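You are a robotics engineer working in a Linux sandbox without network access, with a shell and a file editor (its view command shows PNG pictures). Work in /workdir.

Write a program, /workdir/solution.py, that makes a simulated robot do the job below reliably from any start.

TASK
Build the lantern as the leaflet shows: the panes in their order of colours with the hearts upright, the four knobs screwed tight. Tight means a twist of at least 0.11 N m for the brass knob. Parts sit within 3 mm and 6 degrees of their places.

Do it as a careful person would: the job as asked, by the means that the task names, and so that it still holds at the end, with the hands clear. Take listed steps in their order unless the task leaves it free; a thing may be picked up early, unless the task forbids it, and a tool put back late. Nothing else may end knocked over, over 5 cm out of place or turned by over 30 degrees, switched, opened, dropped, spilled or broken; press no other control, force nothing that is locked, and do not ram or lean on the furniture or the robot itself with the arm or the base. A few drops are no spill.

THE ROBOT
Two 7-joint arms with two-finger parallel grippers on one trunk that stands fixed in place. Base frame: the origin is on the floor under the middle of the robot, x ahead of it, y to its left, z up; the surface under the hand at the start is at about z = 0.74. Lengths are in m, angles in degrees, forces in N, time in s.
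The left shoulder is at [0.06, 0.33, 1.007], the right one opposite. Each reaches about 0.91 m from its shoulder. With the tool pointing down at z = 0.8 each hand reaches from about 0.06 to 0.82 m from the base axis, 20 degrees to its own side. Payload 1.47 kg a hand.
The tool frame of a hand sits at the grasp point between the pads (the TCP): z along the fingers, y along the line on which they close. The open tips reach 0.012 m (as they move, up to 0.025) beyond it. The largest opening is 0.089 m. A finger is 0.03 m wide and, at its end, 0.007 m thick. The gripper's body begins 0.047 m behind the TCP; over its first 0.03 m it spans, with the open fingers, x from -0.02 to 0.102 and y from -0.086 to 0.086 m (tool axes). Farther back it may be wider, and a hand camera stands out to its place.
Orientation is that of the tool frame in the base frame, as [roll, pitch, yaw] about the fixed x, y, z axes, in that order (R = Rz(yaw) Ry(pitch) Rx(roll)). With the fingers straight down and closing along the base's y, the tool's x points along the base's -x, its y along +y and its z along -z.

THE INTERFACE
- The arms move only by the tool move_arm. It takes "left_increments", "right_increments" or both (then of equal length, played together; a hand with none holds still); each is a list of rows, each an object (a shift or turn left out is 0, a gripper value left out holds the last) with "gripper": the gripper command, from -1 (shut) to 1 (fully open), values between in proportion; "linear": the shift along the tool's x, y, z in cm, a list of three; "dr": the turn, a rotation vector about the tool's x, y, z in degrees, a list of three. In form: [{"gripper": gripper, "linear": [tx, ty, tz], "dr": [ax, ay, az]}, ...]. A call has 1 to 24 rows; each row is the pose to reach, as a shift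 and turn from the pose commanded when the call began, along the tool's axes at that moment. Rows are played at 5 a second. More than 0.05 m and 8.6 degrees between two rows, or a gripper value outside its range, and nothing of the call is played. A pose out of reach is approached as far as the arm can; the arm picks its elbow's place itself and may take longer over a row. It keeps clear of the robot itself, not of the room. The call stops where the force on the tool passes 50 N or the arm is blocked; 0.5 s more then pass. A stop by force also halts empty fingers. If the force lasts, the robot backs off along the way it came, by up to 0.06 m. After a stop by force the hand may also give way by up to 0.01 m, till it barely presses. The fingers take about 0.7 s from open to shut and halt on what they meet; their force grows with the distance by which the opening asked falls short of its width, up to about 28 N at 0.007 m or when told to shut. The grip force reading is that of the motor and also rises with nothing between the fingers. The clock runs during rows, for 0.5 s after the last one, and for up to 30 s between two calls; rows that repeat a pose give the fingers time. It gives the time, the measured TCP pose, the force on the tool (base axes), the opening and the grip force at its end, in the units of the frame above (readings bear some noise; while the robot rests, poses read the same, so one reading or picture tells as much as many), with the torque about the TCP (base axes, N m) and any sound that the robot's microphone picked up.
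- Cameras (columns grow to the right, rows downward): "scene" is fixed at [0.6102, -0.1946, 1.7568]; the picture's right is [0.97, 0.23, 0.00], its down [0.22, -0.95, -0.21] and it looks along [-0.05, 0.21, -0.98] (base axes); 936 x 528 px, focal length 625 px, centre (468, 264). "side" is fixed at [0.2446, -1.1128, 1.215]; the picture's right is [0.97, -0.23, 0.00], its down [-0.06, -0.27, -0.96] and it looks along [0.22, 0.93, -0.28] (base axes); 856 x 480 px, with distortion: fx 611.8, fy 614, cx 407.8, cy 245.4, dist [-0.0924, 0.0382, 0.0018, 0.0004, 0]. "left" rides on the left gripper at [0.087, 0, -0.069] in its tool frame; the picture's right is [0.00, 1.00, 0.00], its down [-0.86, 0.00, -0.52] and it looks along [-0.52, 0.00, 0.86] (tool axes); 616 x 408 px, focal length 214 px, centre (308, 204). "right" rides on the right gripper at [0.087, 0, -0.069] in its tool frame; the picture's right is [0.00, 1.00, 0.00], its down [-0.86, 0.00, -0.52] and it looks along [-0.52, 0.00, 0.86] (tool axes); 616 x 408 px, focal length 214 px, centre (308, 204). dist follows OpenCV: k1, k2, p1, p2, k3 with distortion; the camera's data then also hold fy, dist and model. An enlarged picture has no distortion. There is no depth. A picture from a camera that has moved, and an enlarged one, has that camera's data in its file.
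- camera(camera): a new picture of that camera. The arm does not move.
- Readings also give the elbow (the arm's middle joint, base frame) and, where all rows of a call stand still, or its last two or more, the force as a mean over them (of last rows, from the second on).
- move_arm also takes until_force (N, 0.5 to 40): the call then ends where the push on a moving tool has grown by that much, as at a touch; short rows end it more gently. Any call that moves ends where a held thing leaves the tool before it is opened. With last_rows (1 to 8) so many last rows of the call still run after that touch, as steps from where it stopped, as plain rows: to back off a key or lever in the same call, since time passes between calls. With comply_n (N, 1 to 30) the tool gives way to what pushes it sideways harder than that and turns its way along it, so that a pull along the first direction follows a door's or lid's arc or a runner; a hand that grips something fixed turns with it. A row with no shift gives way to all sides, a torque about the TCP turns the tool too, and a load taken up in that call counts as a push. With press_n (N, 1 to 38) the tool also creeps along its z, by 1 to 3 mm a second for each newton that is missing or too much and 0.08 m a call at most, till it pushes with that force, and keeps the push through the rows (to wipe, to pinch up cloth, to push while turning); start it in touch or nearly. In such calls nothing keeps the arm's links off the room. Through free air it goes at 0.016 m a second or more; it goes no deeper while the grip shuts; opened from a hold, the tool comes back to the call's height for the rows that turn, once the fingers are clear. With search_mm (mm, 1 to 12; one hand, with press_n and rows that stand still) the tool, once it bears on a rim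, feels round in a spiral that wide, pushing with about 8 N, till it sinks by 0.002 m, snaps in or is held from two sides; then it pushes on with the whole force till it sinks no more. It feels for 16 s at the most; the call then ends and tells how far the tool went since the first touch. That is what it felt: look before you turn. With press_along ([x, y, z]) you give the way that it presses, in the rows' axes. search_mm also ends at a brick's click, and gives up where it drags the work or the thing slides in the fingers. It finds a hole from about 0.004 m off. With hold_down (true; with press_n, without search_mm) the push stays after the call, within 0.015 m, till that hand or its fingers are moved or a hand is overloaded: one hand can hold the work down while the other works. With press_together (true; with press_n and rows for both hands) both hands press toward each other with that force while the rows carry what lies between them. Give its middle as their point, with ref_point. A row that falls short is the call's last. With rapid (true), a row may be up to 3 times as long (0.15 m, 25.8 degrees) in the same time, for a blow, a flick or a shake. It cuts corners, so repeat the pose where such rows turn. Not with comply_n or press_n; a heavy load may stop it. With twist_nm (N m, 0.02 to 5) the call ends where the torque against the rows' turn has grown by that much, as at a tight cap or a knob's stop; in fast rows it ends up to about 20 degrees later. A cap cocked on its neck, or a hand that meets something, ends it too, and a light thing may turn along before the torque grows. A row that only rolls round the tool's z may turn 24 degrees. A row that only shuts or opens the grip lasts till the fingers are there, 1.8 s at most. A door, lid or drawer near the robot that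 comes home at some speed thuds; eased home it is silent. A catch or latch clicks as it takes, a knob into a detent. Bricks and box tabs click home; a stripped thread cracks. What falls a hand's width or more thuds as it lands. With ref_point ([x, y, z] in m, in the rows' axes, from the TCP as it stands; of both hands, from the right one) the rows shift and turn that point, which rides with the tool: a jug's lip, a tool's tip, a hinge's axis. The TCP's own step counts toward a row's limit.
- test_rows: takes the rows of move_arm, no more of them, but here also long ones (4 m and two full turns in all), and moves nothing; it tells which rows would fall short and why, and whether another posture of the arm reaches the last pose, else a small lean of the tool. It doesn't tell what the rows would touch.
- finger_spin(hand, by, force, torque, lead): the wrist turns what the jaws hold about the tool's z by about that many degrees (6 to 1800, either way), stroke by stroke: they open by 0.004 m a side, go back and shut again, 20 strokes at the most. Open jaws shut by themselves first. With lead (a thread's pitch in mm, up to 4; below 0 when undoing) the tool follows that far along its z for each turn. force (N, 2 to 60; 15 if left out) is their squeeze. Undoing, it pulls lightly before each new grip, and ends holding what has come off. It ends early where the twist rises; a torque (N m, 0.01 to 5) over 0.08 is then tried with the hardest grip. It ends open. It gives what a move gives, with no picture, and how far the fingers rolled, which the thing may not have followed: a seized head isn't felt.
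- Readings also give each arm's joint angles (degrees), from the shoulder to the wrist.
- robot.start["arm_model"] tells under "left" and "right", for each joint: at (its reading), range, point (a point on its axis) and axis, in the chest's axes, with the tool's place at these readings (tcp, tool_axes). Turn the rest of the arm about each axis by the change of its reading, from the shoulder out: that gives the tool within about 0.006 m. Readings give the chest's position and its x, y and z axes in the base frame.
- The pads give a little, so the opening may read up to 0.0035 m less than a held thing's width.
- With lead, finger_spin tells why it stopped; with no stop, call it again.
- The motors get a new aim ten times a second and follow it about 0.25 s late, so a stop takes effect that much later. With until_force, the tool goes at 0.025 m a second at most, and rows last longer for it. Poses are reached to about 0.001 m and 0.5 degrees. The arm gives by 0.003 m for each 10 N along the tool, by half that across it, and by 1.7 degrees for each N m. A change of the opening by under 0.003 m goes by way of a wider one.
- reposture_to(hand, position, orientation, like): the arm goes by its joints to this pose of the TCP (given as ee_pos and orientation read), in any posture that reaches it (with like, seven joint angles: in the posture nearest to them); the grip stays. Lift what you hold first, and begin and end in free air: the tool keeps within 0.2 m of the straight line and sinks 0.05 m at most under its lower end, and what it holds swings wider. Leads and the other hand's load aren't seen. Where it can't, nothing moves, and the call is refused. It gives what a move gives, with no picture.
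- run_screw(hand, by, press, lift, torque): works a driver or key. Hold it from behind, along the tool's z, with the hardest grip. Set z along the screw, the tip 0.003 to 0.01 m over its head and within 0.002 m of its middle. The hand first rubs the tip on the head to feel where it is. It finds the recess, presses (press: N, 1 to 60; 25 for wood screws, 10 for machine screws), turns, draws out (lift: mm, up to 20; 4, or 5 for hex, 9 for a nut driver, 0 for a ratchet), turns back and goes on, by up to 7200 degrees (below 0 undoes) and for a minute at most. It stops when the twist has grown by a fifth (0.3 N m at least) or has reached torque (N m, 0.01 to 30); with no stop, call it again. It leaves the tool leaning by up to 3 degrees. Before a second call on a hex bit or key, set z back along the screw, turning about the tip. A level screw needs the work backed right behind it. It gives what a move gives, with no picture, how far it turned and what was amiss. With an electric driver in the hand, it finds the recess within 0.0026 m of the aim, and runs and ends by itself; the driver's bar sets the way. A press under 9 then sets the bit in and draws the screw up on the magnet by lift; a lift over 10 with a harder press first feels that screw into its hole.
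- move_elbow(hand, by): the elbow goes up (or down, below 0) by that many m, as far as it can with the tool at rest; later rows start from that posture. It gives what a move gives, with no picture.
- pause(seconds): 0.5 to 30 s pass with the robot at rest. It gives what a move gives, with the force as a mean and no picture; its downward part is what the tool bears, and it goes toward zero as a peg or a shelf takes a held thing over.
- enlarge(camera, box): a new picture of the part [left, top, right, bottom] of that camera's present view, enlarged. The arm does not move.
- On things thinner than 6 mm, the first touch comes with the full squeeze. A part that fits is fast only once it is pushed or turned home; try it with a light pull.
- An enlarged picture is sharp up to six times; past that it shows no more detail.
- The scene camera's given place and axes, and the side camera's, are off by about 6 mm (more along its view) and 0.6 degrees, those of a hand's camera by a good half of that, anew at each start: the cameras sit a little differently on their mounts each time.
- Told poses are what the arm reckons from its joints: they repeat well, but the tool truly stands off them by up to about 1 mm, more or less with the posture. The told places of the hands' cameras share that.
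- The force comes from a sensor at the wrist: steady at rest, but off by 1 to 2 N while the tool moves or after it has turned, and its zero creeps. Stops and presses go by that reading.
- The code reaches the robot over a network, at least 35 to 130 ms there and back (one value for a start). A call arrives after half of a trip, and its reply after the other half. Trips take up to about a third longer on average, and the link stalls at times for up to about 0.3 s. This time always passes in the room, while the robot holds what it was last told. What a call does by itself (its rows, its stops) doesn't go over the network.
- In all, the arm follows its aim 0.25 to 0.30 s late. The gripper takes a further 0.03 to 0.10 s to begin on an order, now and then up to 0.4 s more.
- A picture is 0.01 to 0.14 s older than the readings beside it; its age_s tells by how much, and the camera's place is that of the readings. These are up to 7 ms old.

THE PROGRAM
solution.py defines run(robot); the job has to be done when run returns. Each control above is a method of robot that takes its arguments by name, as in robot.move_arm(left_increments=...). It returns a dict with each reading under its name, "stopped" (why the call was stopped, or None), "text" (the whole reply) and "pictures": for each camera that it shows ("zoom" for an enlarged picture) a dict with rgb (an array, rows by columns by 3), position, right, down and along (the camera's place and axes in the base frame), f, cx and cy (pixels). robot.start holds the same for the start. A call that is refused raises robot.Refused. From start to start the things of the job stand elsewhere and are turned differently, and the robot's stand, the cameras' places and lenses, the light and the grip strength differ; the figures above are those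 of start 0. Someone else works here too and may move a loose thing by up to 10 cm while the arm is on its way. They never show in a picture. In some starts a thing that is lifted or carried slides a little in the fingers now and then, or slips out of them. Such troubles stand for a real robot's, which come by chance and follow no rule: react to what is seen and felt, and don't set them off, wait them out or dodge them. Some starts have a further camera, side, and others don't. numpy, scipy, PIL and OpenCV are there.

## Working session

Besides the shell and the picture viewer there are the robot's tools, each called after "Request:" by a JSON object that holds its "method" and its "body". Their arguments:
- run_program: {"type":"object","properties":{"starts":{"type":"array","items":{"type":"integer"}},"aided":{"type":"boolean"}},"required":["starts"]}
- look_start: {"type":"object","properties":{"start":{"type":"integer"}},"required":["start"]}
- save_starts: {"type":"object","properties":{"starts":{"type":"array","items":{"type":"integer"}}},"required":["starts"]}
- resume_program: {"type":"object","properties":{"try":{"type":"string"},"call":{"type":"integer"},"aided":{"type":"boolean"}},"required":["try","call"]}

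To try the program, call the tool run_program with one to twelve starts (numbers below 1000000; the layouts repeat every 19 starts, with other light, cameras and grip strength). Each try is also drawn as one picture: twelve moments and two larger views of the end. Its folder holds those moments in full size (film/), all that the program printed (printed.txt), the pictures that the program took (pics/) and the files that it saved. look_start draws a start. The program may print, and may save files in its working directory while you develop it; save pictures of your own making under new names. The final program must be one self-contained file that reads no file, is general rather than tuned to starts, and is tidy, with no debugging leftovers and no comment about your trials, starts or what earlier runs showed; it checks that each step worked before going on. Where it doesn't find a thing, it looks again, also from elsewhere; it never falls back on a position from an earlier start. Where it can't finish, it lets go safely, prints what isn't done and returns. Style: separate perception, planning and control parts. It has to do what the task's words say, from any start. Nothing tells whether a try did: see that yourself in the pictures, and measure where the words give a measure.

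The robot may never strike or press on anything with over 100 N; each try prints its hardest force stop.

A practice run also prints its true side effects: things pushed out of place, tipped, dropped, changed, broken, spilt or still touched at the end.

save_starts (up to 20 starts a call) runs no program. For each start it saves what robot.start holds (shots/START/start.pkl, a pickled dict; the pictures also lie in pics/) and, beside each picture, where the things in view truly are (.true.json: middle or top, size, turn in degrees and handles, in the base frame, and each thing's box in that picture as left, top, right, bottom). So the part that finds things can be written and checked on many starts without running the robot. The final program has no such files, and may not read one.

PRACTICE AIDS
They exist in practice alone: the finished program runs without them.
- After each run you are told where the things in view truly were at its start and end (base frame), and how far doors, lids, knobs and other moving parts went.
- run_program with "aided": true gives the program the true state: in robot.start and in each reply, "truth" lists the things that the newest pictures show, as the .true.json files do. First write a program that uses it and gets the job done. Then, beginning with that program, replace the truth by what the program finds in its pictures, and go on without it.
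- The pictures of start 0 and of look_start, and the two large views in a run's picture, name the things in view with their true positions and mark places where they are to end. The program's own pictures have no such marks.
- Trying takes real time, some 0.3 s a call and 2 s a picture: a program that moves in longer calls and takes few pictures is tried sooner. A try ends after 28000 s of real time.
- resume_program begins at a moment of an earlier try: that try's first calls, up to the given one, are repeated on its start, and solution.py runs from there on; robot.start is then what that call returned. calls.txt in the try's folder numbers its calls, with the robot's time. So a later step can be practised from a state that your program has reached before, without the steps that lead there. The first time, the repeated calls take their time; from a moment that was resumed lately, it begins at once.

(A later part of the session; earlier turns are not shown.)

```bash
cd /workdir; cat src/20_perception.py src/27_cameras.py
```

```text
# ======================================================================================================================
# Perception: fitting the models' edges to pictures
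# ======================================================================================================================

DIRECTIONS = 8


def ramp(values, zero, one):
    return np.clip((values - zero) / (one - zero), 0, 1)


# How much a pixel looks like each material, from its log ratios red/green and green/blue (both zero for the table)
# and its brightness (about one for the table).
TINTS = {
    "wood": lambda rg, gb, lit: ramp(rg, 0.1, 0.21) * ramp(rg - gb, 0.5, 0.3) * ramp(gb, 0.7, 0.5) * ramp(lit, 0.7, 0.45),
    "brass": lambda rg, gb, lit: ramp(gb, 0.4, 0.7) * ramp(rg, 0.05, 0.16),
    "yellow": lambda rg, gb, lit: ramp(gb - rg, 0.2, 0.4) * ramp(rg, -0.08, -0.01) * ramp(rg, 0.36, 0.24),
    "red": lambda rg, gb, lit: ramp(rg - gb, 0.2, 0.4) * ramp(rg, 0.1, 0.25),
    "green": lambda rg, gb, lit: ramp(rg, -0.04, -0.15) * ramp(gb - 0.4 * rg, -0.06, 0.03),
    "blue": lambda rg, gb, lit: ramp(rg, -0.03, -0.12) * ramp(gb, -0.15, -0.3),
    "white": lambda rg, gb, lit: ramp(gb, 0.0, -0.04) * ramp(gb, -0.25, -0.17) * ramp(abs(rg), 0.15, 0.09) * ramp(lit, 0.4, 0.6),
    "table": lambda rg, gb, lit: ramp(abs(gb - 0.03), 0.15, 0.1) * ramp(abs(rg), 0.11, 0.07) * ramp(lit, 0.25, 0.4),
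}


def told_pose(picture):
    pose = rigid(picture["position"])
    axes = np.column_stack([picture["right"], picture["down"], picture["along"]])
    pose[:3, :3] = Rotation.from_matrix(axes).as_matrix()
    return pose


class View:
    """A picture with its camera's pose. white is the table's colour in it; screens are things that block the view."""

    def __init__(self, picture, pose, white=None, screens=(), cache=None):
        self.picture, self.pose, self.screens = picture, pose, list(screens)
        self.rgb = picture["rgb"]
        self.size = np.array(self.rgb.shape[1::-1])
        self.focal, self.centre = picture["f"], np.array([picture["cx"], picture["cy"]]) - 0.5
        self.white = self.table_colour() if white is None else white
        self.cache = {} if cache is None else cache

    def remounted(self, change):
        """The same picture, with the camera moved by that pose in its own frame."""
        return View(self.picture, self.pose @ change, self.white, self.screens, self.cache)

    @property
    def eye(self):
        return self.pose[:3, 3]

    def project(self, points):
        local = (points - self.eye) @ self.pose[:3, :3]
        return local[..., :2] / np.maximum(local[..., 2:], 0.01) * self.focal + self.centre

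    def pixel_size(self, point):
        return max((point - self.eye) @ self.pose[:3, 2], 0.01) / self.focal

    def shows(self, pixels, border=3):
        return ((pixels >= border) & (pixels < self.size - 1 - border)).all(-1)

    def read(self, image, pixels):
        index = np.clip(np.rint(pixels).astype(np.int32), 0, self.size - 1)
        return image[index[..., 1], index[..., 0]]

    def table_colour(self):
        """The cast of the bright pixels on the table in front of the robot."""
        pixels = self.project(level_grid((0.56, 0.05), (0.12, 0.3), 5 * MM, TABLE_Z))
        colours = self.read(cv2.blur(self.rgb, (3, 3)), pixels[self.shows(pixels)]).astype(float) + 1
        if len(colours) < 50:
            return np.ones(3)
        colours = colours[colours.sum(1) > 0.7 * np.percentile(colours.sum(1), 80)]
        unclipped = colours[colours.max(1) < 250]
        colours = unclipped if len(unclipped) > 50 else colours
        return np.median(colours / colours[:, 1:2], axis=0)

    def cached(self, key, make):
        if key not in self.cache:
            self.cache[key] = make()
        return self.cache[key]

    def tint(self, name):
        def ratios():
            colour = cv2.GaussianBlur(self.rgb.astype(np.float32), (0, 0), 1.0) / self.white.astype(np.float32) + 8
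            red, green, blue = cv2.split(colour)
            return np.log(red / green), np.log(green / blue), green / np.float32(np.percentile(green[::4, ::4], 90))
        return self.cached(name, lambda: TINTS[name](*self.cached("ratios", ratios)).astype(np.float32))

    @property
    def soft(self):
        return self.cached("soft", lambda: cv2.GaussianBlur(np.sqrt(self.rgb.astype(np.float32) + 5), (0, 0), 0.8))

    @property
    def edges(self):
        """Thinned edge strength (0 to 1), the edge normals' angle, and the least slope that counts as an edge."""
        def make():
            across, down = (cv2.Sobel(self.soft, -1, *order, scale=1 / 8) for order in ((1, 0), (0, 1)))
            even, odd = (across ** 2 - down ** 2).sum(2), 2 * (across * down).sum(2)
            slope, angle = np.sqrt(np.hypot(even, odd)), np.arctan2(odd, even) / 2
            floor = max(0.1, 2.5 * float(np.median(slope[::3, ::3])))
            rows, columns = np.indices(slope.shape, dtype=np.float32)
            ahead, behind = (cv2.remap(slope, columns + way * np.cos(angle), rows + way * np.sin(angle),
                                       cv2.INTER_LINEAR) for way in (1, -1))
            return ramp(slope, 0.7 * floor, 2.5 * floor) * (slope >= ahead) * (slope >= behind), angle, floor
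        return self.cached("edges", make)

    def edge_layers(self, slack):
        """For each direction, how strong an edge of that direction lies within about slack pixels."""
        def make():
            strength, angle, _ = self.edges
            layers = []
            for index in range(DIRECTIONS):
                off = np.abs(wrap(angle - np.float32(index * math.pi / DIRECTIONS), math.pi))
                layers.append(spread((255 * strength * ramp(off, 0.42, 0.26)).astype(np.uint8), slack))
            return np.dstack(layers)
        return self.cached(("layers", slack), make)


def spread(image, slack):
    wide = cv2.dilate(image, cv2.getStructuringElement(cv2.MORPH_ELLIPSE, (2 * slack + 1,) * 2))
    return cv2.GaussianBlur(wide, (0, 0), 0.5 * slack)


def level_grid(centre, half, step, z=0.0):
    xs, ys = (np.arange(-math.ceil(extent / step), math.ceil(extent / step) + 1) * step for extent in half)
    return np.stack(np.meshgrid(centre[0] + xs, centre[1] + ys, [z], indexing="ij"), -1).reshape(-1, 3)


def behind_boxes(points, eye, boxes, margin):
    """Which points the boxes, grown by the margin, hide from the eye."""
    rays = eye - points
    rays[np.abs(rays) < 1e-9] = 1e-9
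    hidden = np.zeros(len(points), bool)
    for low, high in boxes:
        first, second = (low - margin - points) / rays, (high + margin - points) / rays
        enter, leave = np.minimum(first, second).max(1), np.maximum(first, second).min(1)
        hidden |= (leave > np.maximum(enter, 0)) & (enter < 1)
    return hidden


def hidden_by(view, points, things):
    hidden = np.zeros(len(points), bool)
    for thing in things:
        into = inverse(thing.pose)
        hidden |= behind_boxes(apply(into, points), apply(into, view.eye), thing.shape.bulk, 0.4 * MM)
    return hidden


class Outline:
    """Points along those edges of a thing that a view shows, in the thing's frame, with their normals in the picture."""

    def __init__(self, view, thing, others=(), spacing=4.0):
        shape, eye = thing.shape, apply(inverse(thing.pose), view.eye)
        project = lambda points: view.project(apply(thing.pose, points))
        pieces = [(np.array(shape.edges).reshape(-1, 2, 3), True, math.inf)]
        hulls = []
        for points, tinted in shape.rounds:
            pixels = project(points).astype(np.float32)
            order = cv2.convexHull(pixels, returnPoints=False)[:, 0]
            distance = np.linalg.norm(points.mean(0) - eye)
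            pieces.append((np.stack([points[order], points[np.roll(order, -1)]], 1), tinted, distance))
            hulls.append((pixels[order], distance))
        ends = np.vstack([piece[0] for piece in pieces])
        tinted, distance = (np.concatenate([np.full(len(piece[0]), piece[k]) for piece in pieces]) for k in (1, 2))

        drawn = project(ends[:, 1]) - project(ends[:, 0])
        lengths = np.linalg.norm(drawn, axis=1) / spacing
        counts = np.clip(np.rint(lengths), 1, 80).astype(int)
        edge = np.repeat(np.arange(len(ends)), counts)
        share = (np.arange(len(edge)) - (np.cumsum(counts) - counts)[edge] + 0.5) / counts[edge]
        points = ends[edge, 0] + share[:, None] * (ends[edge, 1] - ends[edge, 0])
        weights, pixels = np.minimum(lengths / counts, 1.5)[edge], project(points)

        seen = ~behind_boxes(points, eye, shape.blocks, -0.05 * MM)
        for hull, hull_distance in hulls:
            sides, offsets = np.roll(hull, -1, 0) - hull, pixels[:, None] - hull
            inside = (sides[:, 0] * offsets[..., 1] - sides[:, 1] * offsets[..., 0] > 0).all(1)
            seen &= ~(inside & (distance[edge] > hull_distance))
        whole = weights[seen].sum()
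        seen &= view.shows(pixels)
        blockers = [other for other in [*others, *view.screens] if other is not thing]
        seen[seen] = ~hidden_by(view, apply(thing.pose, points[seen]), blockers)

        self.points, self.pixels, self.weights, self.tinted = points[seen], pixels[seen], weights[seen], tinted[edge][seen]
        self.normals = unit(drawn[edge][seen])[:, ::-1] * (1, -1)
        self.share_seen = self.weights.sum() / max(whole, 1e-9)


def trace(view, outline, tint, reach):
    """Look across each outline point for an edge: its offset in pixels and how far it is to be trusted (0 to 1)."""
    if not len(outline.points):
        return np.zeros(0), np.zeros(0)
    steps = np.arange(-math.ceil(reach) - 3, math.ceil(reach) + 3.1, 0.5)
    lines = outline.pixels[:, None] + outline.normals[:, None] * steps[:, None]
    along = outline.normals[:, None, ::-1] * (1, -1)

    def sample(image):
        return sum(cv2.remap(image, (lines + shift * along).astype(np.float32), None, cv2.INTER_CUBIC,
                             borderMode=cv2.BORDER_REPLICATE) for shift in (-1.5, 0, 1.5)) / 3

    colour, own = sample(view.soft), sample(view.tint(tint))
    slope = np.linalg.norm(np.roll(colour, -1, 1) - np.roll(colour, 1, 1), axis=2)
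    before, after = np.roll(slope, 1, 1), np.roll(slope, -1, 1)
    inner, outer = np.roll(own, 5, 1), np.roll(own, -5, 1)
    gate = ramp(np.maximum(inner, outer), -0.2, 0.6) * (0.7 + 0.3 * np.minimum(np.abs(inner - outer), 1))
    gate[~outline.tinted] = 0.8
    floor = view.edges[2]
    trust = (slope >= before) * (slope > after) * ramp(slope, 0.6 * floor, 1.8 * floor) * gate
    trust *= (0.6 + 0.4 * slope / (slope + 0.7)) * (np.abs(steps) <= reach)
    best = (np.arange(len(lines)), (trust * np.exp(-(steps / reach) ** 2)).argmax(1))
    bend = np.minimum(before[best] - 2 * slope[best] + after[best], -1e-6)
    return steps[best[1]] + np.clip(0.25 * (before[best] - after[best]) / bend, -0.3, 0.3), trust[best]


def adjust(stage, spreads, others=(), reach=3 * MM):
    """Find the values for which the things lie on the edges in their views.

    stage(values) gives the views and the things; spreads are the values' likely sizes, zero for a fixed one.
    """
    spreads = np.asarray(spreads, float)
    free = np.flatnonzero(spreads)
    basis, state = np.diag(spreads)[free], np.zeros(len(free))
    for shrink in (1, 0.7, 0.45, 0.3, 0.15, 0):
        views, things = stage(state @ basis)
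        marks = []
        for (v, view), (t, thing) in itertools.product(enumerate(views), enumerate(things)):
            pixel = view.pixel_size(thing.middle)
            width = min(max(shrink * reach / pixel, 0.5 * MM / pixel, 2.0), 40)
            outline = Outline(view, thing, [*things, *others])
            offsets, trust = trace(view, outline, thing.shape.tint, width)
            noise = 3 * math.hypot(0.3, 0.1 * MM / pixel)
            marks.append((v, t, outline, offsets, trust ** 2 * outline.weights / noise ** 2, np.full(len(trust), width / 3)))

        def misses(at):
            views, things = stage(at @ basis)
            return np.concatenate([
                ((views[v].project(apply(things[t].pose, line.points)) - line.pixels) * line.normals).sum(1) - offsets
                for v, t, line, offsets, _, _ in marks])

        miss = misses(state)
        slopes = np.column_stack([(misses(state + 0.01 * axis) - miss) / 0.01 for axis in np.eye(len(free))])
        weights, scale = (np.concatenate([mark[k] for mark in marks]) for k in (4, 5))
        change = np.zeros(len(free))
        for softness in (3, 2, 1, 1, 1):
            weighted = slopes.T * weights / (1 + ((miss + slopes @ change) / (softness * scale)) ** 2) ** 2
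            change = -np.linalg.solve(weighted @ slopes + np.eye(len(free)), weighted @ miss + state)
        state = state + change
    return state @ basis


def support(view, thing, others=()):
    """How well the view bears the thing out, by its edges and its colour: 0 to 1."""
    outline = Outline(view, thing, others)
    core = apply(thing.pose, thing.shape.core)
    blockers = [other for other in [*others, *view.screens] if other is not thing]
    core = view.project(core[~hidden_by(view, core, blockers)])
    core = core[view.shows(core)]
    if outline.weights.sum() < 4:
        return 0.0
    _, trust = trace(view, outline, thing.shape.tint, max(1.5, 0.5 * MM / view.pixel_size(thing.middle)))
    colour = view.read(view.tint(thing.shape.tint), core).mean() if len(core) else 0.5
    edges = np.average(ramp(trust, 0.1, 0.55), weights=outline.weights)
    return float(edges * ramp(colour, 0.05, 0.5) * ramp(outline.share_seen, 0.05, 0.3))


def fit(views, things, spreads, others=(), frame=None, reach=3 * MM):
    """Move the things as one onto their edges. The spreads are shifts and turns along the frame's axes."""
    frame = upright(*things[0].pose[:3, 3]) if frame is None else frame
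    back = inverse(frame)

    def stage(values):
        motion = frame @ rigid(values[:3], values[3:]) @ back
        return views, [thing.carried(motion) for thing in things]

    fitted = stage(adjust(stage, spreads, others, reach))[1]
    for thing in fitted:
        thing.support = max(support(view, thing, [*fitted, *others]) for view in views)
    return fitted


def resting(shape, height=0.5 * MM, tilt=0.0):
    """Spreads for a thing that stands or lies on something level."""
    return 10 * MM, 10 * MM, height, tilt, tilt, 10 if shape.symmetry else 0


def standing(shape, yaws=None):
    """The poses over the origin in which the thing stands upright where it is kept."""
    if yaws is None:
        radius = np.linalg.norm(shape.corners[0, :2])
        yaws = np.arange(0, shape.symmetry or 1, 15 if radius < 0.02 else 5)
    return [upright(0, 0, TABLE_Z + shape.foot, yaw) for yaw in yaws]


def search(view, shape, stances, places, step, others=(), keep=4, spreads=None):
    """Try each stance at each place, a grid of that step. Returns the best few things, fitted, the best first."""
    tint, hits = view.tint(shape.tint), []
    core = shape.core[::max(1, len(shape.core) // 12)]
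    middle = np.mean([apply(stance, core).mean(0) for stance in stances], axis=0)
    places = places[view.shows(view.project(places + middle))]
    places = places[~hidden_by(view, places + middle, others)]
    if not len(places):
        return []
    pixel = view.pixel_size(places.mean(0) + middle)
    slack = int(np.clip(round(0.8 * step / pixel), 1, 16))
    layers, gate = view.edge_layers(slack), spread(tint, slack + 2)
    cells = np.unique(np.floor(places / (0.12 * pixel * view.focal)), axis=0, return_inverse=True)[1].ravel()
    spacing = max(4.0, np.linalg.norm(np.ptp(shape.corners, axis=0)) / pixel / 25)
    for stance in stances:
        colour = view.read(tint, view.project(places[:, None] + apply(stance, core))).mean(1)
        for cell in np.unique(cells[colour > 0.3]):
            chosen = (cells == cell) & (colour > 0.3)
            outline = Outline(view, Thing(shape, moved(stance, places[chosen].mean(0))), others, spacing)
            if outline.share_seen < 0.2:
                continue
            pixels = view.project(places[chosen][:, None] + apply(stance, outline.points))
            index = np.clip(np.rint(pixels).astype(np.int32), 0, view.size - 1)
            angles = np.arctan2(outline.normals[:, 1], outline.normals[:, 0])
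            found = layers[index[..., 1], index[..., 0], np.rint(angles * DIRECTIONS / math.pi).astype(int) % DIRECTIONS]
            found = found * np.where(outline.tinted, 0.3 + 0.7 * gate[index[..., 1], index[..., 0]], 1)
            scores = found @ outline.weights / outline.weights.sum() * ramp(colour[chosen], 0, 0.7)
            hits += [(scores[k], moved(stance, places[chosen][k])) for k in np.argsort(-scores)[:4 * keep]]

    picked = []
    for _, pose in sorted(hits, key=lambda hit: -hit[0])[:1500]:
        if len(picked) < keep and not any(alike(shape, pose, other, 2.5 * step) for other in picked):
            picked.append(pose)
    spreads = resting(shape) if spreads is None else spreads
    things = [fit([view], [Thing(shape, pose)], spreads, others, reach=1.3 * step)[0] for pose in picked]
    return sorted(things, key=lambda thing: -thing.support)


def alike(shape, first, second, distance):
    if apart(first, second) > distance:
        return False
    change = first[:3, :3].T @ second[:3, :3]
    return change[2, 2] > 0.9 and (not shape.symmetry or abs(wrap(bearing(change[:, 0]), shape.symmetry)) < 25)


def distinct(things, least_support, gap):
    """The well supported things that keep that gap from better ones."""
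    kept = []
    for thing in things:
        if thing.support >= least_support and all(np.linalg.norm(thing.middle - k.middle) > gap for k in kept):
            kept.append(thing)
    return kept
# ======================================================================================================================
# Perception: the cameras
# ======================================================================================================================

class SceneCamera:
    """The fixed camera over the table. mount is what has been learnt about the error of its told pose."""

    MOUNT_SPREADS = (6 * MM, 6 * MM, 15 * MM, 0.6, 0.6, 0.6)

    def __init__(self, link):
        self.link, self.mount = link, np.eye(4)

    def view(self, times=3):
        """The whole picture, enlarged tile by tile where it shows the work area."""
        whole = self.link.call("camera", camera="scene")["pictures"]["scene"]
        coarse = View(whole, told_pose(whole) @ self.mount)
        tile = coarse.size // times
        rgb = cv2.resize(whole["rgb"], None, fx=times, fy=times, interpolation=cv2.INTER_CUBIC)
        pixels = coarse.project(level_grid(*WORK_AREA, 20 * MM, TABLE_Z))
        for corner in np.unique(pixels[coarse.shows(pixels)] // tile, axis=0).astype(int) * tile:
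            part = self.link.call("enlarge", camera="scene", box=[*corner.tolist(), *(corner + tile).tolist()])
            part = part["pictures"]["zoom"]
            scale = times * whole["f"] / part["f"]
            shift = [times * whole[key] - 0.5 - scale * (part[key] - 0.5) for key in ("cx", "cy")]
            cv2.warpAffine(part["rgb"], np.column_stack([scale * np.eye(2), shift]), rgb.shape[1::-1], rgb,
                           cv2.INTER_NEAREST, cv2.BORDER_TRANSPARENT)
        return View({"rgb": rgb, **{key: times * whole[key] for key in ("f", "cx", "cy")}}, coarse.pose)


class HandCamera:
    """The camera on a hand. Its place is reckoned from the tool's reading, so that seen and commanded places agree."""

    MOUNT_SPREADS = (4 * MM, 4 * MM, 6 * MM, 0.4, 0.4, 0.4)

    def __init__(self, link, hand):
        self.link, self.hand = link, hand
        self.mount, self.white = np.eye(4), None
        self.whole = link.call("camera", camera=hand.side)["pictures"][hand.side]
        self.seat = inverse(hand.pose) @ told_pose(self.whole)

    def foreseen(self, tool, opening):
        """A view, good for its geometry alone, as it would be from that tool pose."""
        return View(self.whole, tool @ self.seat @ self.mount, np.ones(3), [Thing(gripper_shape(opening), tool)])

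    def view(self, things=(), margin=0.0):
        """A new picture, enlarged to just show the things with that margin; the whole one if none are given."""
        if things:
            box = self.box_around(np.vstack([thing.corners for thing in things]), margin)
            picture = self.link.call("enlarge", camera=self.hand.side, box=box)["pictures"]["zoom"]
        else:
            picture = self.link.call("camera", camera=self.hand.side)["pictures"][self.hand.side]
        pose, tool = told_pose(picture), self.hand.pose
        pose[:3, 3] = (tool @ self.seat)[:3, 3]
        return View(picture, pose @ self.mount, self.white, [Thing(gripper_shape(self.hand.opening), tool)])

    def box_around(self, points, margin):
        view = self.foreseen(self.hand.pose, 0.0)
        spread_out = points[:, None] + [(*corner, 0) for corner in rectangle(margin, margin)]
        pixels = np.clip(view.project(spread_out).reshape(-1, 2), 0, view.size)
        size = view.size * np.clip((np.ptp(pixels, axis=0) / view.size).max(), 1 / 5, 1)
        corner = np.clip((pixels.min(0) + pixels.max(0) - size) / 2, 0, view.size - size)
        return np.rint([*corner, *(corner + size)]).astype(int).tolist()
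```

```bash
cd /workdir; cat src/25_finding.py src/30_arm.py
```

```text
# ======================================================================================================================
# Perception: finding the things
# ======================================================================================================================

WORK_AREA = (0.64, 0.08), (0.30, 0.54)
TABLE_DEPTH = 0.42
LIKELY, SURE = 0.45, 0.62


def table_outline(view):
    """The corners of the table top, from the front strip of what has its colour; walls of that colour lie behind."""
    step = 4 * MM
    places = level_grid(*WORK_AREA, step, TABLE_Z)
    pixels = view.project(places)
    bare = (view.read(view.tint("table"), pixels) > 0.5) & view.shows(pixels)
    bare = bare.reshape(len(np.unique(places[:, 0])), -1).astype(np.uint8)
    count, labels = cv2.connectedComponents(cv2.morphologyEx(bare, cv2.MORPH_OPEN, np.ones((4, 4), np.uint8)))
    areas = np.bincount(labels.ravel(), minlength=count) * step ** 2
    chosen = (labels.ravel() > 0) & (areas[labels.ravel()] > 0.004)
    if not chosen.any():
        raise Trouble("the table was not found")
    points = places[chosen, :2]
    hull = hull_of(points)
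    sides = np.roll(hull, -1, 0) - hull
    along = -unit(sides[sides[:, 1].argmin()])
    back = np.array([along[1], -along[0]])
    front = (points @ back).min()
    right, left = np.percentile(points[points @ back < front + 0.15] @ along, (0, 100))
    corners = ((front, right), (front + TABLE_DEPTH, right), (front + TABLE_DEPTH, left), (front, left))
    return np.array([depth * back + width * along for depth, width in corners])


def footprint(thing):
    return hull_of(thing.corners[:, :2])


def table_places(outline, step, taken=()):
    places = level_grid(*WORK_AREA, step)
    places = places[depth_inside(outline, places) > -10 * MM]
    for thing in taken:
        places = places[depth_inside(footprint(thing), places) < 0]
    return places


def places_near(pose, radius, step):
    return level_grid(pose[:2, 3], (radius, radius), step)


def turned_like(thing, pose):
    """The thing in that one of its like-looking turns which is nearest to the pose's."""
    off = bearing((thing.pose[:3, :3].T @ pose[:3, :3])[:, 0])
    turn = off - wrap(off, thing.shape.symmetry) if thing.shape.symmetry else off
    return Thing(thing.shape, thing.pose @ upright(0, 0, 0, turn), thing.support)


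def best_of(things, least_support):
    best = max(things, key=lambda thing: thing.support, default=None)
    return best if best is not None and best.support >= least_support else None


def find_base_roughly(view, places, step, depth_doubt):
    """The base as a camera sees it whose own place is still in doubt, and so at a free height."""
    spreads = resting(BASE, depth_doubt, 0.5)
    found = search(view, BASE, standing(BASE), places, step, keep=3, spreads=spreads)
    sight = lambda thing: unit(thing.middle - view.eye)
    tries = [Thing(BASE, moved(thing.pose, share * depth_doubt * sight(thing))) for thing in found[:2]
             for share in (-1.5, -0.7, 0, 0.7, 1.5)]
    return best_of([fit([view], [thing], spreads)[0] for thing in tries], LIKELY)


def calibrate(views, sightings, mount_spreads, base, base_spread):
    """The change of a camera's mount, and the base on the table, that agree with the base as sighted in each view."""
    spreads = np.array([*mount_spreads, base_spread, base_spread, 1000 * base_spread])
    base = upright(*base.pose[:2, 3], TABLE_Z, yaw_of(base.pose))
    targets = [view.project(turned_like(thing, base).corners) for view, thing in zip(views, sightings)]

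    def stage(values):
        thing = Thing(BASE, moved(base, (*values[6:8], 0), (0, 0, values[8])))
        return [view.remounted(rigid(values[:3], values[3:6])) for view in views], [thing]

    def misses(scaled):
        shifted, (thing,) = stage(scaled * spreads)
        return np.concatenate([scaled, *((view.project(thing.corners) - target).ravel()
                                         for view, target in zip(shifted, targets))])

    values = least_squares(misses, np.zeros(len(spreads))).x * spreads
    values = values + adjust(lambda more: stage(values + more), spreads, reach=1.5 * MM)
    shifted, (thing,) = stage(values)
    thing.support = min(support(view, thing) for view in shifted)
    return rigid(values[:3], values[3:6]), thing


def find_leaflet(view, outline):
    slope = rigid(turn=(0, -LEAFLET_SLOPE, 0))
    stances = [stance @ slope for stance in standing(LEAFLET, np.arange(-30, 31, 2))]
    return best_of(search(view, LEAFLET, stances, table_places(outline, 6 * MM), 6 * MM, keep=3,
                          spreads=resting(LEAFLET, 3 * MM, 1.0)), 0.3)


def find_standing(view, shape, places, step, others, count):
    """The likely places of the things of one shape that stand as they are kept, the likeliest first."""
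    stances = standing(shape, np.arange(0, 90, 15) if shape is POST else None)
    found = search(view, shape, stances, places, step, others, 2 + 3 * count, resting(shape, 1.5 * MM))
    if shape is POST:
        found = sorted((with_grooves([view], post, others) for post in distinct(found, 0.3, 8 * MM)),
                       key=lambda post: -post.support)
    return distinct(found, LIKELY, 20 * MM)


def with_grooves(views, post, others, spreads=resting(POST)):
    """The post, turned by quarter turns till its grooves are where the views show them."""
    def merit(thing):
        return sum(support(view, thing, others) + support(view, Thing(NOTCHES, thing.pose), others) for view in views)

    turns = [Thing(POST, post.pose @ upright(0, 0, 0, turn)) for turn in (0, 90, 180, 270)]
    return max((fit(views, [thing], spreads, others, reach=1.5 * MM)[0] for thing in turns), key=merit)


def rack_under(panes):
    middle = np.mean([pane.pose[:2, 3] for pane in panes], axis=0)
    return Thing(RACK, upright(*middle, TABLE_Z, yaw_of(panes[0].pose)))


def refind(view, thing, others, radius):
    """The thing, standing as it is believed to, within the radius of its believed place; None if it isn't there."""
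    shape = thing.shape
    step = max(2 * MM, 4 * view.pixel_size(thing.middle), radius / 30)
    yaws = np.arange(0, 90, 15) if shape is POST else None
    stances = [upright(0, 0, thing.pose[2, 3], yaw_of(stance) + yaw_of(thing.pose)) for stance in standing(shape, yaws)]
    spreads = resting(shape, MM, 1.0)
    found = search(view, shape, stances, places_near(thing.pose, radius, step), step, others, 4, spreads)
    found = sorted(found + fit([view], [thing], spreads, others, reach=4 * MM), key=lambda option: -option.support)
    if shape is POST:
        found = [with_grooves([view], post, others, spreads) for post in found[:2]]
    best = best_of(found, SURE)
    return best and turned_like(best, thing.pose)


def fit_lantern(view, lantern, others):
    """The lantern's parts, moved as one to where the view shows them; None if it doesn't show them near there."""
    for reach in (4 * MM, 10 * MM, 20 * MM):
        fitted = fit([view], lantern, resting(BASE, 0.7 * MM, 0.1), others, reach=reach)
        fitted = fit([view], fitted, resting(BASE, 0.3 * MM), others, reach=1.5 * MM)
        if max(thing.support for thing in fitted if thing.shape in (BASE, ROOF)) > SURE:
            return fitted
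    return None


def fit_in_hand(view, shape, tool, in_tool, others):
    """Where a held thing truly is. Flat pads leave it free to slide and to pivot between them."""
    sag = 2.0 if shape is ROOF else 0.2
    spreads = (1.5 * MM, 0.7 * MM, 2 * MM, sag, 2.0, 0.4 if shape.symmetry else 0)
    pads = tool @ rigid((0, 0, 15 * MM))

    def tried(shift, pivot, reach):
        start = Thing(shape, pads @ rigid(shift, (0, pivot, 0)) @ inverse(pads) @ tool @ in_tool)
        return fit([view], [start], spreads, others, pads, reach)[0]

    best = tried((0, 0, 0), 0, 5 * MM)
    if best.support < 0.8:
        slid = [tried((0, 0, z * MM), pivot, 5 * MM) for z in (0, 5, 10) for pivot in (-12, -6, 0, 6, 12)]
        best = best_of(slid, best.support + 0.06) or best
    return best


def find_grooves(view, lantern, pane_pose, others):
    """The upper ends of the bottoms of the two grooves for a pane at that pose, the one nearer the camera first."""
    ends = []
    for post in sorted((thing for thing in lantern if thing.shape is POST), key=lambda p: apart(p.pose, pane_pose))[:2]:
        top = raised(post.pose, POST_HEIGHT)
        rest = [thing for thing in [*lantern, *others] if thing is not post]
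        seen = fit([view], [post], (0.6 * MM, 0.6 * MM, 0, 0.4, 0.4, 3), rest, top, 1.5 * MM)[0]
        bottoms = apply(seen.pose, [(6 * MM, 0, POST_HEIGHT), (0, 6 * MM, POST_HEIGHT)])
        ends.append(min(bottoms, key=lambda point: np.linalg.norm(point - pane_pose[:3, 3])))
    return sorted(ends, key=lambda point: np.linalg.norm(point - view.eye))
# ======================================================================================================================
# Planning: what the arms can reach
# ======================================================================================================================

SHOULDERS = {"left": np.array([0.06, 0.33, 1.007]), "right": np.array([0.06, -0.33, 1.007])}
HANDEDNESS = {"left": 1, "right": -1}
UPPER_ARM, FOREARM, WRIST_OFFSET, WRIST_TO_TCP = 0.2977, 0.3512, 0.076, 0.2468
UPPER_ARM_KINK, FOREARM_KINK = 10.16, 12.75


def azimuth(side, position):
    return bearing(np.asarray(position)[:2] - SHOULDERS[side][:2])


def wrist_roll(side, pose):
    """The last joint's angle for a pose with the fingers about down: zero with the camera facing away."""
    return wrap(yaw_of(pose) - azimuth(side, pose[:3, 3]))


def reach_margin(side, pose):
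    """How much farther the arm could stretch its wrist than this tool pose needs."""
    to_flange = apply(pose, (0, 0, -WRIST_TO_TCP)) - SHOULDERS[side]
    along = to_flange @ pose[:3, 2]
    across = np.linalg.norm(to_flange - along * pose[:3, 2])
    return UPPER_ARM + FOREARM - math.hypot(along, across - WRIST_OFFSET)


def plain_posture(side, pose):
    """The joint angles that reach a pose with the fingers down and the elbow straight up."""
    offset = pose[:3, 3] - SHOULDERS[side]
    out, up = math.hypot(offset[0], offset[1]) - WRIST_OFFSET, offset[2] + WRIST_TO_TCP
    span = min(math.hypot(out, up), UPPER_ARM + FOREARM - MM)
    at_shoulder = math.acos((UPPER_ARM ** 2 + span ** 2 - FOREARM ** 2) / (2 * UPPER_ARM * span))
    at_elbow = math.acos((UPPER_ARM ** 2 + FOREARM ** 2 - span ** 2) / (2 * UPPER_ARM * FOREARM))
    shoulder = 90 - math.degrees(math.atan2(up, out) + at_shoulder) - UPPER_ARM_KINK
    elbow = 180 - math.degrees(at_elbow) + UPPER_ARM_KINK + FOREARM_KINK
    sign = HANDEDNESS[side]
    return [-sign * azimuth(side, pose[:3, 3]), shoulder, 0.0, elbow, 0.0, 180 - shoulder - elbow,
            sign * wrist_roll(side, pose)]


def parking_pose(side):
    """Beside the robot, out of the other hand's way and out of the scene camera's view of the table."""
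    sign = HANDEDNESS[side]
    return tool_down((0.32, sign * 0.50, 1.06), sign * 150)


def reach_radius(z):
    """How far from its shoulder a hand reaches at that height with the fingers down."""
    return math.sqrt((UPPER_ARM + FOREARM) ** 2 - (z + WRIST_TO_TCP - SHOULDERS["left"][2]) ** 2) + WRIST_OFFSET


def within_reach(side, pose, margin=4 * MM):
    """The pose, drawn toward the shoulder as far as the arm needs."""
    inward = -toward(azimuth(side, pose[:3, 3]))
    for _ in range(4):
        pose = moved(pose, inward * max(0.0, margin - reach_margin(side, pose)))
    return pose
```

```bash
cd /workdir; cat src/35_planning.py src/40_control.py
```

```text
# ======================================================================================================================
# Planning: the order of the steps, grasps, free places and routes
# ======================================================================================================================

# A part's place in the base's frame, and from how high above it the part is let down.
Slot = namedtuple("Slot", "name shape pose entry")
# The tool's pose in a thing's frame, the width held, the opening before and after, and how much it is disliked.
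Grasp = namedtuple("Grasp", "pose width opening cost")
# Which hand takes a thing with which grasp, and its tool poses for picking and placing.
Transfer = namedtuple("Transfer", "side grasp pick place cost")
Slide = namedtuple("Slide", "goal swept in_the_way cost")

MOST_ROLL = 168
SIGHTING_GAP = 20 * MM


def leaflet_steps():
    """The leaflet's steps 2 to 9. The base's x axis points away from the robot."""
    def on_rod(corner, z):
        return upright(0, 0, z, 90 * corner) @ upright(ROD_OFFSET, ROD_OFFSET, 0, 180)

    def in_wall(wall):
        return upright(0, 0, BASE_FLOOR, wall) @ upright(ROD_OFFSET, 0, 0, 90)

    corners = {"back left": 0, "back right": 3, "front right": 2, "front left": 1}
    walls = {"blue": 0, "green": 90, "yellow": -90, "red": 180}
    eaves, top = BASE_FLOOR + POST_HEIGHT, BASE_FLOOR + POST_HEIGHT + ROOF_THICKNESS
    return [*(Slot(f"{name} post", POST, on_rod(k, BASE_FLOOR), ROD_TOP - BASE_FLOOR) for name, k in corners.items()),
            Slot("tea light", LIGHT, upright(0, 0, BASE_FLOOR), RING_TOP - BASE_FLOOR),
            *(Slot(f"{colour} pane", PANES[colour], in_wall(wall), POST_HEIGHT) for colour, wall in walls.items()),
            Slot("roof frame", ROOF, upright(0, 0, eaves), ROD_TOP - eaves),
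            *(Slot(f"{name} knob", KNOB, on_rod(k, top), ROD_TOP - top) for name, k in corners.items())]


class Bench:
    """What is believed to be on the table: the lantern so far, the loose parts, their holders and the leaflet."""

    def __init__(self):
        self.table = self.leaflet = self.base = None
        self.holders, self.loose, self.built = [], [], {}

    @property
    def lantern(self):
        return [self.base, *self.built.values()]

    @lantern.setter
    def lantern(self, things):
        self.base, self.built = things[0], dict(zip(self.built, things[1:]))

    def things(self, but=()):
        everything = [self.leaflet, *self.lantern, *self.holders, *self.loose]
        return [thing for thing in everything if thing is not None and thing not in but]

    def place_of(self, slot):
        return self.base.pose @ slot.pose

    @property
    def skyline(self):
        """A height at which one passes over everything but the leaflet."""
        return max(thing.corners[:, 2].max() for thing in self.things(but=[self.leaflet])) + 13 * MM


def boxes_of(things):
    """The centres, axes and half sizes of all the things' boxes."""
    boxes = [(apply(thing.pose, (low + high) / 2), thing.pose[:3, :3], (high - low) / 2)
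             for thing in things for low, high in thing.shape.bulk]
    return [np.array(column) for column in zip(*boxes)]


def gap_between(first, second):
    """A lower bound of the distance between two sets of boxes."""
    def along_axes(own, other):
        (centres, axes, halves), (other_centres, other_axes, other_halves) = own, other
        offsets = np.einsum("ikp,ijk->ijp", axes, other_centres[None] - centres[:, None])
        spans = np.einsum("ijpq,jq->ijp", np.abs(np.einsum("ikp,jkq->ijpq", axes, other_axes)), other_halves)
        return np.linalg.norm(np.maximum(np.abs(offsets) - halves[:, None] - spans, 0), axis=2)

    return float(np.maximum(along_axes(first, second), along_axes(second, first).T).min())


def room_for_hand(tool, opening, obstacles):
    tool = raised(tool, 4 * MM)
    return gap_between(boxes_of([Thing(gripper_shape(opening), tool), Thing(HAND_CAMERA, tool)]), obstacles)


def pinch(point, yaw, tilt, depth, width, slack, cost=0.0):
    """A grasp whose fingertips go by that depth past a point, leaning by tilt about the line on which they close."""
    pose = tool_down(np.array(point) * MM, yaw) @ rigid(turn=(0, tilt, 0)) @ rigid((0, 0, depth * MM - tip_reach(width)))
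    return Grasp(pose, width, width + slack * MM, cost + abs(tilt) / 5)


def grasps_of(shape, tilts):
    """Grasps from above on a standing thing, the best liked first."""
    def over_table(height, tilt, spare):
        return (height - spare - 15 * abs(math.sin(math.radians(tilt)))) / math.cos(math.radians(tilt))

    if shape is POST:
        grasps = [pinch((0, 0, 82), yaw, tilt, 17, POST_WIDTH, 18) for yaw in (0, 90, 180, 270) for tilt in tilts]
    elif shape is ROOF:
        bar = BASE_HALF - ROOF_WINDOW
        grasps = [pinch((0, way * 45.5, 8), 0, 0, 6.8, bar, 16) for way in (1, -1)]
    elif shape is KNOB:
        grasps = [pinch((0, 0, 15.5), 0, tilt, min(11, over_table(15.5, tilt, 2.5)), KNOB_WIDTH, slack, cost)
                  for tilt in tilts for slack, cost in ((16, 0), (7, 1))]
    elif shape is LIGHT:
        grasps = [pinch((0, 0, 14), 0, tilt, min(6, over_table(14, tilt, 2.5)), LIGHT_WIDTH, slack, cost)
                  for tilt in tilts for slack, cost in ((14, 0), (7, 1))]
    elif shape is BASE:
        grasps = [pinch((0, 0, 23.5), 0, 0, 4.8, 2 * RING_RADIUS - MM, 18)]
    else:
        grasps = [pinch((0, 0, 83), 0, tilt, 17, PANE_THICKNESS, 19) for tilt in tilts]
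    return sorted(grasps, key=lambda grasp: grasp.cost)


def like_poses(shape, pose):
    """The poses in which the thing looks just as it does in the given one."""
    return [pose @ upright(0, 0, 0, turn) for turn in range(0, 360, shape.symmetry or 15)]


def awkwardness(side, tool, opening, obstacles, rise):
    """How much a tool pose is disliked; infinite if it can't be taken or left upward by that rise."""
    reach, roll = reach_margin(side, raised(tool, rise)), abs(wrist_roll(side, tool))
    if reach < 0 or roll > MOST_ROLL:
        return math.inf
    room = room_for_hand(tool, opening, obstacles)
    if room < 2 * MM:
        return math.inf
    return float(3 * ramp(reach, 15 * MM, 0) + 3 * ramp(room, 8 * MM, 2 * MM) + ramp(room, 25 * MM, 0))


def plan_transfer(bench, thing, goals, rise, hands, tilts=(0,), facing=None):
    """The best way to bring a thing to one of the goal poses, from that rise above it, or None.

    hands gives, for each side, its wrist's present roll and the cost of using it; facing is a point that the camera
    should be turned to at the goal.
    """
    obstacles, best = boxes_of(bench.things(but=[thing])), None
    for grasp, (side, (roll, bother)) in itertools.product(grasps_of(thing.shape, tilts), hands.items()):
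        if best and best.cost < grasp.cost:
            break

        def options(poses, height):
            tools = [like @ grasp.pose for pose in poses for like in like_poses(thing.shape, pose)]
            rated = [(awkwardness(side, tool, grasp.opening, obstacles, height), wrist_roll(side, tool), tool)
                     for tool in tools]
            return [option for option in rated if option[0] < math.inf]

        picks = options([moved(thing.pose, turn=-lean_of(thing.pose), about=apply(thing.pose, grasp.pose[:3, 3] * (0, 0, 0.9)))],
                        25 * MM)
        for (first, start, pick), (second, end, place) in itertools.product(picks, picks and options(goals, rise)):
            cost = grasp.cost + bother + first + second + (abs(start - roll) + abs(end - start)) / 400
            if facing is not None:
                cost += 0.5 * (1 - unit(facing[:2] - place[:2, 3]) @ place[:2, 0])
            if best is None or cost < best.cost:
                best = Transfer(side, grasp, pick, place, cost)
    return best


def free_places(bench, thing, room, kept_clear=()):
    """Places on the table with that much room around them."""
    places = level_grid(*WORK_AREA, 10 * MM, TABLE_Z)
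    places = places[depth_inside(bench.table, places) > room]
    for outline in [*map(footprint, bench.things(but=[thing])), *kept_clear]:
        places = places[depth_inside(outline, places) < -room]
    return places


def handy_places(places, sides, near, count=6):
    """A few of the places, apart from each other, that those hands reach well, those near the point first."""
    for side in sides:
        places = places[np.linalg.norm(places[:, :2] - SHOULDERS[side][:2], axis=1) < reach_radius(0.95) - 20 * MM]
    chosen = []
    for place in places[np.argsort(np.linalg.norm(places[:, :2] - near[:2], axis=1))]:
        if len(chosen) < count and all(np.linalg.norm(place - other) > 30 * MM for other in chosen):
            chosen.append(place)
    return chosen


def overstretch(base, shifts):
    """For each shift of the base, by how much the left hand's posts and the right hand's parts lie too far out."""
    def beyond(side, points, z):
        points = apply(base.pose, [(x, y, 0) for x, y in points])[:, :2] + shifts[:, None, :2]
        farthest = np.linalg.norm(points - SHOULDERS[side][:2], axis=2).max(1)
        return np.maximum(farthest - reach_radius(z) + 20 * MM, 0)

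    rods, walls = rectangle(ROD_OFFSET, ROD_OFFSET), circle((0, 0), ROD_OFFSET, 4)
    return np.hypot(beyond("left", rods, 0.985), np.maximum(beyond("right", walls, 0.98), beyond("right", rods, 0.94)))


def plan_base_slide(bench):
    """Where to slide the base so that both hands reach it, with the area it sweeps and the small parts in the way."""
    base, slides = bench.base, []
    shifts = level_grid((0, 0), (0.18, 0.18), 5 * MM)
    for turn in (0, -yaw_of(base.pose)):
        shares = np.linspace(0, 1, 16)
        stages = [Thing(BASE, moved(base.pose, turn=(0, 0, share * turn))) for share in shares]
        costs = (overstretch(stages[-1], shifts) / (25 * MM)) ** 2 + np.linalg.norm(shifts, axis=1)
        costs += 0.1 if turn else 0.04 * shifts.any(1)
        overhangs = depth_inside(bench.table, footprint(stages[-1]) + shifts[:, None, :2]).min(1) < 15 * MM
        costs += 1000 * overhangs * (shifts.any(1) | bool(turn))
        crossed = {}
        for thing in bench.things(but=bench.lantern):
            gaps = np.array([-depth_inside(hull_of(footprint(thing)[:, None] - footprint(stage)), share * shifts)
                             for share, stage in zip(shares, stages)])
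            small = thing.shape in (KNOB, LIGHT)
            hit = gaps.min(0) < min((14 if small else 8) * MM, gaps[0, 0] - MM)
            costs += hit * (0.08 if small else 1000) + 0.04 * ramp(gaps[-1], (35 if small else 20) * MM, 0)
            if small:
                crossed[thing] = hit
        best = costs.argmin()
        swept = hull_of([footprint(stage) + share * shifts[best, :2] for share, stage in zip(shares, stages)])
        slides.append(Slide(moved(stages[-1].pose, shifts[best]), swept,
                            [thing for thing, hit in crossed.items() if hit[best]], costs[best]))
    return min(slides, key=lambda slide: slide.cost)


def plan_route(bench, side, start, goal, hang):
    """Stations from one tool pose to another over everything, for a load that hangs that far under the TCP.

    The hand crosses and turns in front of the leaflet, which is higher than the way.
    """
    z = bench.skyline + hang
    up, over = (within_reach(side, at_height(pose, max(z, pose[2, 3]))) for pose in (start, goal))
    turning = abs(wrap(yaw_of(goal) - yaw_of(start)))
    stations = [within_reach(side, at_height(start, min(up[2, 3], start[2, 3] + 25 * MM)), 0)] \
        if apart(start, up) > MM else []
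    stations.append(up)
    if bench.leaflet and (turning > 20 or apart(start, goal) > 30 * MM):
        back = toward(bearing(bench.leaflet.pose[:3, 0]))
        for pose in (up, over):
            stations.append(moved(pose, -back * max(0.0, (pose - bench.leaflet.pose)[:3, 3] @ back + 20 * MM)))
    stations += [over, goal]
    return [station for before, station in zip([start, *stations], stations)
            if station is goal or not np.allclose(before, station, atol=0.3 * MM)]
# ======================================================================================================================
# Control
# ======================================================================================================================

WIDEST = 0.089
ROWS_PER_CALL = 24
ROW_TURN, ROW_ROLL = 8.0, 22.0
BRISK, STEADY, GENTLE = 0.045, 0.03, 0.01


class Link:
    """The robot's controls, with the newest readings kept."""

    def __init__(self, robot):
        self.robot = robot
        self.readings = robot.start
        if "left_ee_pos" not in self.readings:
            self.call("pause", seconds=0.5)

    def call(self, control, **arguments):
        try:
            reply = getattr(self.robot, control)(**arguments)
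        except self.robot.Refused as refusal:
            raise Trouble(f"the robot refused {control}: {refusal}") from refusal
        if "left_ee_pos" in reply:
            self.readings = reply
        return reply


class Hand:
    """One arm with its gripper. Rows count from the commanded pose, so that pose is kept track of as `aim`."""

    def __init__(self, link, side):
        self.link, self.side = link, side
        self.aim = self.pose

    def reading(self, name):
        return self.link.readings[f"{self.side}_{name}"]

    @property
    def pose(self):
        pose = rigid(self.reading("ee_pos"))
        pose[:3, :3] = Rotation.from_euler("xyz", self.reading("orientation"), degrees=True).as_matrix()
        return pose

    @property
    def opening(self):
        return self.reading("grip_width")

    @property
    def force(self):
        return np.array(self.reading("wrist_force"))

    @property
    def twist(self):
        return self.reading("wrist_torque")[2]

    @property
    def elbow_swing(self):
        return abs(self.reading("joint angles")[2])

    @property
    def roll(self):
        return HANDEDNESS[self.side] * self.reading("joint angles")[6]

    def play(self, poses, opening=None, **options):
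        """Play poses as rows. Returns why the robot stopped early, or None."""
        for first in range(0, len(poses), ROWS_PER_CALL):
            batch = poses[first:first + ROWS_PER_CALL]
            steps = [inverse(self.aim) @ pose for pose in batch]
            rows = [{"linear": (100 * step[:3, 3]).tolist(), "dr": turn_of(step).tolist()} for step in steps]
            if opening is not None:
                rows[0]["gripper"] = float(np.clip(2 * opening / WIDEST - 1, -1, 1))
            stopped = self.link.call("move_arm", **{f"{self.side}_increments": rows}, **options)["stopped"]
            if stopped and "on the row's line" in stopped:
                self.aim = nearest_on_path([self.aim] + batch, self.pose)
            elif stopped or "press_n" in options or np.linalg.norm((self.pose - batch[-1])[:3, 3]) > 6 * MM:
                self.aim = self.pose
            else:
                self.aim = batch[-1]
            if stopped:
                return stopped
        return None

    def go(self, *stations, step=BRISK, rest=0, opening=None, **options):
        """Move in straight lines through the stations, rolling the way round that the wrist allows."""
        poses, start = [], self.aim
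        facing = azimuth(self.side, start[:3, 3]) + self.roll
        yaw = facing + wrap(yaw_of(start) - facing)
        for station in stations:
            roll = wrap(yaw_of(station) - yaw)
            twist = yaw + roll - azimuth(self.side, station[:3, 3])
            if abs(twist) > 180 and (abs(roll) > 10 or apart(start, station) > 0.03):
                roll -= math.copysign(360, twist)
            poses += straight_path(start, station, roll, step)
            start, yaw = station, yaw + roll
        stopped = self.play(poses + [start] * rest, opening, **options)
        if rest and not stopped and not options:
            self.aim = blend(self.aim, self.pose, 0.3 + 0.6 * ramp(apart(self.aim, self.pose), 0.4 * MM, 1.2 * MM))
        return stopped

    def settle_at(self, pose, point=(0, 0, 0), tolerance=0.5 * MM):
        """Come to rest at a pose, correcting till that point of the tool is within the tolerance, seen from above."""
        for _ in range(3):
            stopped = self.go(pose, step=GENTLE, rest=3)
            if stopped or np.linalg.norm((apply(self.pose, point) - apply(pose, point))[:2]) < tolerance:
                break
        return stopped

    def feel_toward(self, pose, force, step):
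        """Move toward a pose till something pushes back with that force. Returns whether it did."""
        before = self.force
        return bool(self.go(pose, step=step, until_force=force)) or self.force[2] - before[2] > force

    def grip(self, opening):
        self.play([self.aim], opening)
        return self.opening

    def swing_to(self, pose):
        """Go by the joints to a pose high over the table, ending with the elbow straight up."""
        angles = Rotation.from_matrix(pose[:3, :3]).as_euler("xyz", degrees=True)
        try:
            self.link.call("reposture_to", hand=self.side, position=pose[:3, 3].tolist(),
                           orientation=angles.tolist(), like=plain_posture(self.side, pose))
            self.link.call("pause", seconds=0.5)
            self.aim = self.pose
        except Trouble:
            self.go(pose)


def blend(first, second, share):
    change = inverse(first) @ second
    return first @ rigid(share * change[:3, 3], share * turn_of(change))


def eased(count):
    """Shares of a way, for rows at most 1 / count long that start and end softly."""
    ramp = [0.35, 0.7] if count > 1.5 else []
    lengths = np.array(ramp + [1.0] * max(math.ceil(count - 2 * sum(ramp)), 0 if ramp else 1) + ramp[::-1])
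    return np.cumsum(lengths) / lengths.sum()


def straight_path(start, end, roll, step):
    """Poses for the rows from start to end, with that much roll about the vertical."""
    way, yaw, lean = end[:3, 3] - start[:3, 3], yaw_of(start), lean_of(start)
    leaning = lean_of(end) - lean
    only_rolls = np.linalg.norm(way) < 1e-6 and np.linalg.norm(leaning) < 1e-4
    turn_rows = (abs(roll) + np.linalg.norm(leaning)) / (ROW_ROLL if only_rolls else ROW_TURN)
    return [moved(tool_down(start[:3, 3] + share * way, yaw + share * roll), turn=lean + share * leaning)
            for share in eased(max(np.linalg.norm(way) / step, turn_rows))]


def nearest_on_path(poses, pose):
    """The pose on a chain of rows whose position is nearest to that of the given one."""
    options = []
    for start, end in zip(poses, poses[1:]):
        way = end[:3, 3] - start[:3, 3]
        share = np.clip((pose[:3, 3] - start[:3, 3]) @ way / max(way @ way, 1e-12), 0, 1)
        options.append(blend(start, end, share))
    return min(options, key=lambda option: np.linalg.norm((option - pose)[:3, 3]))
```

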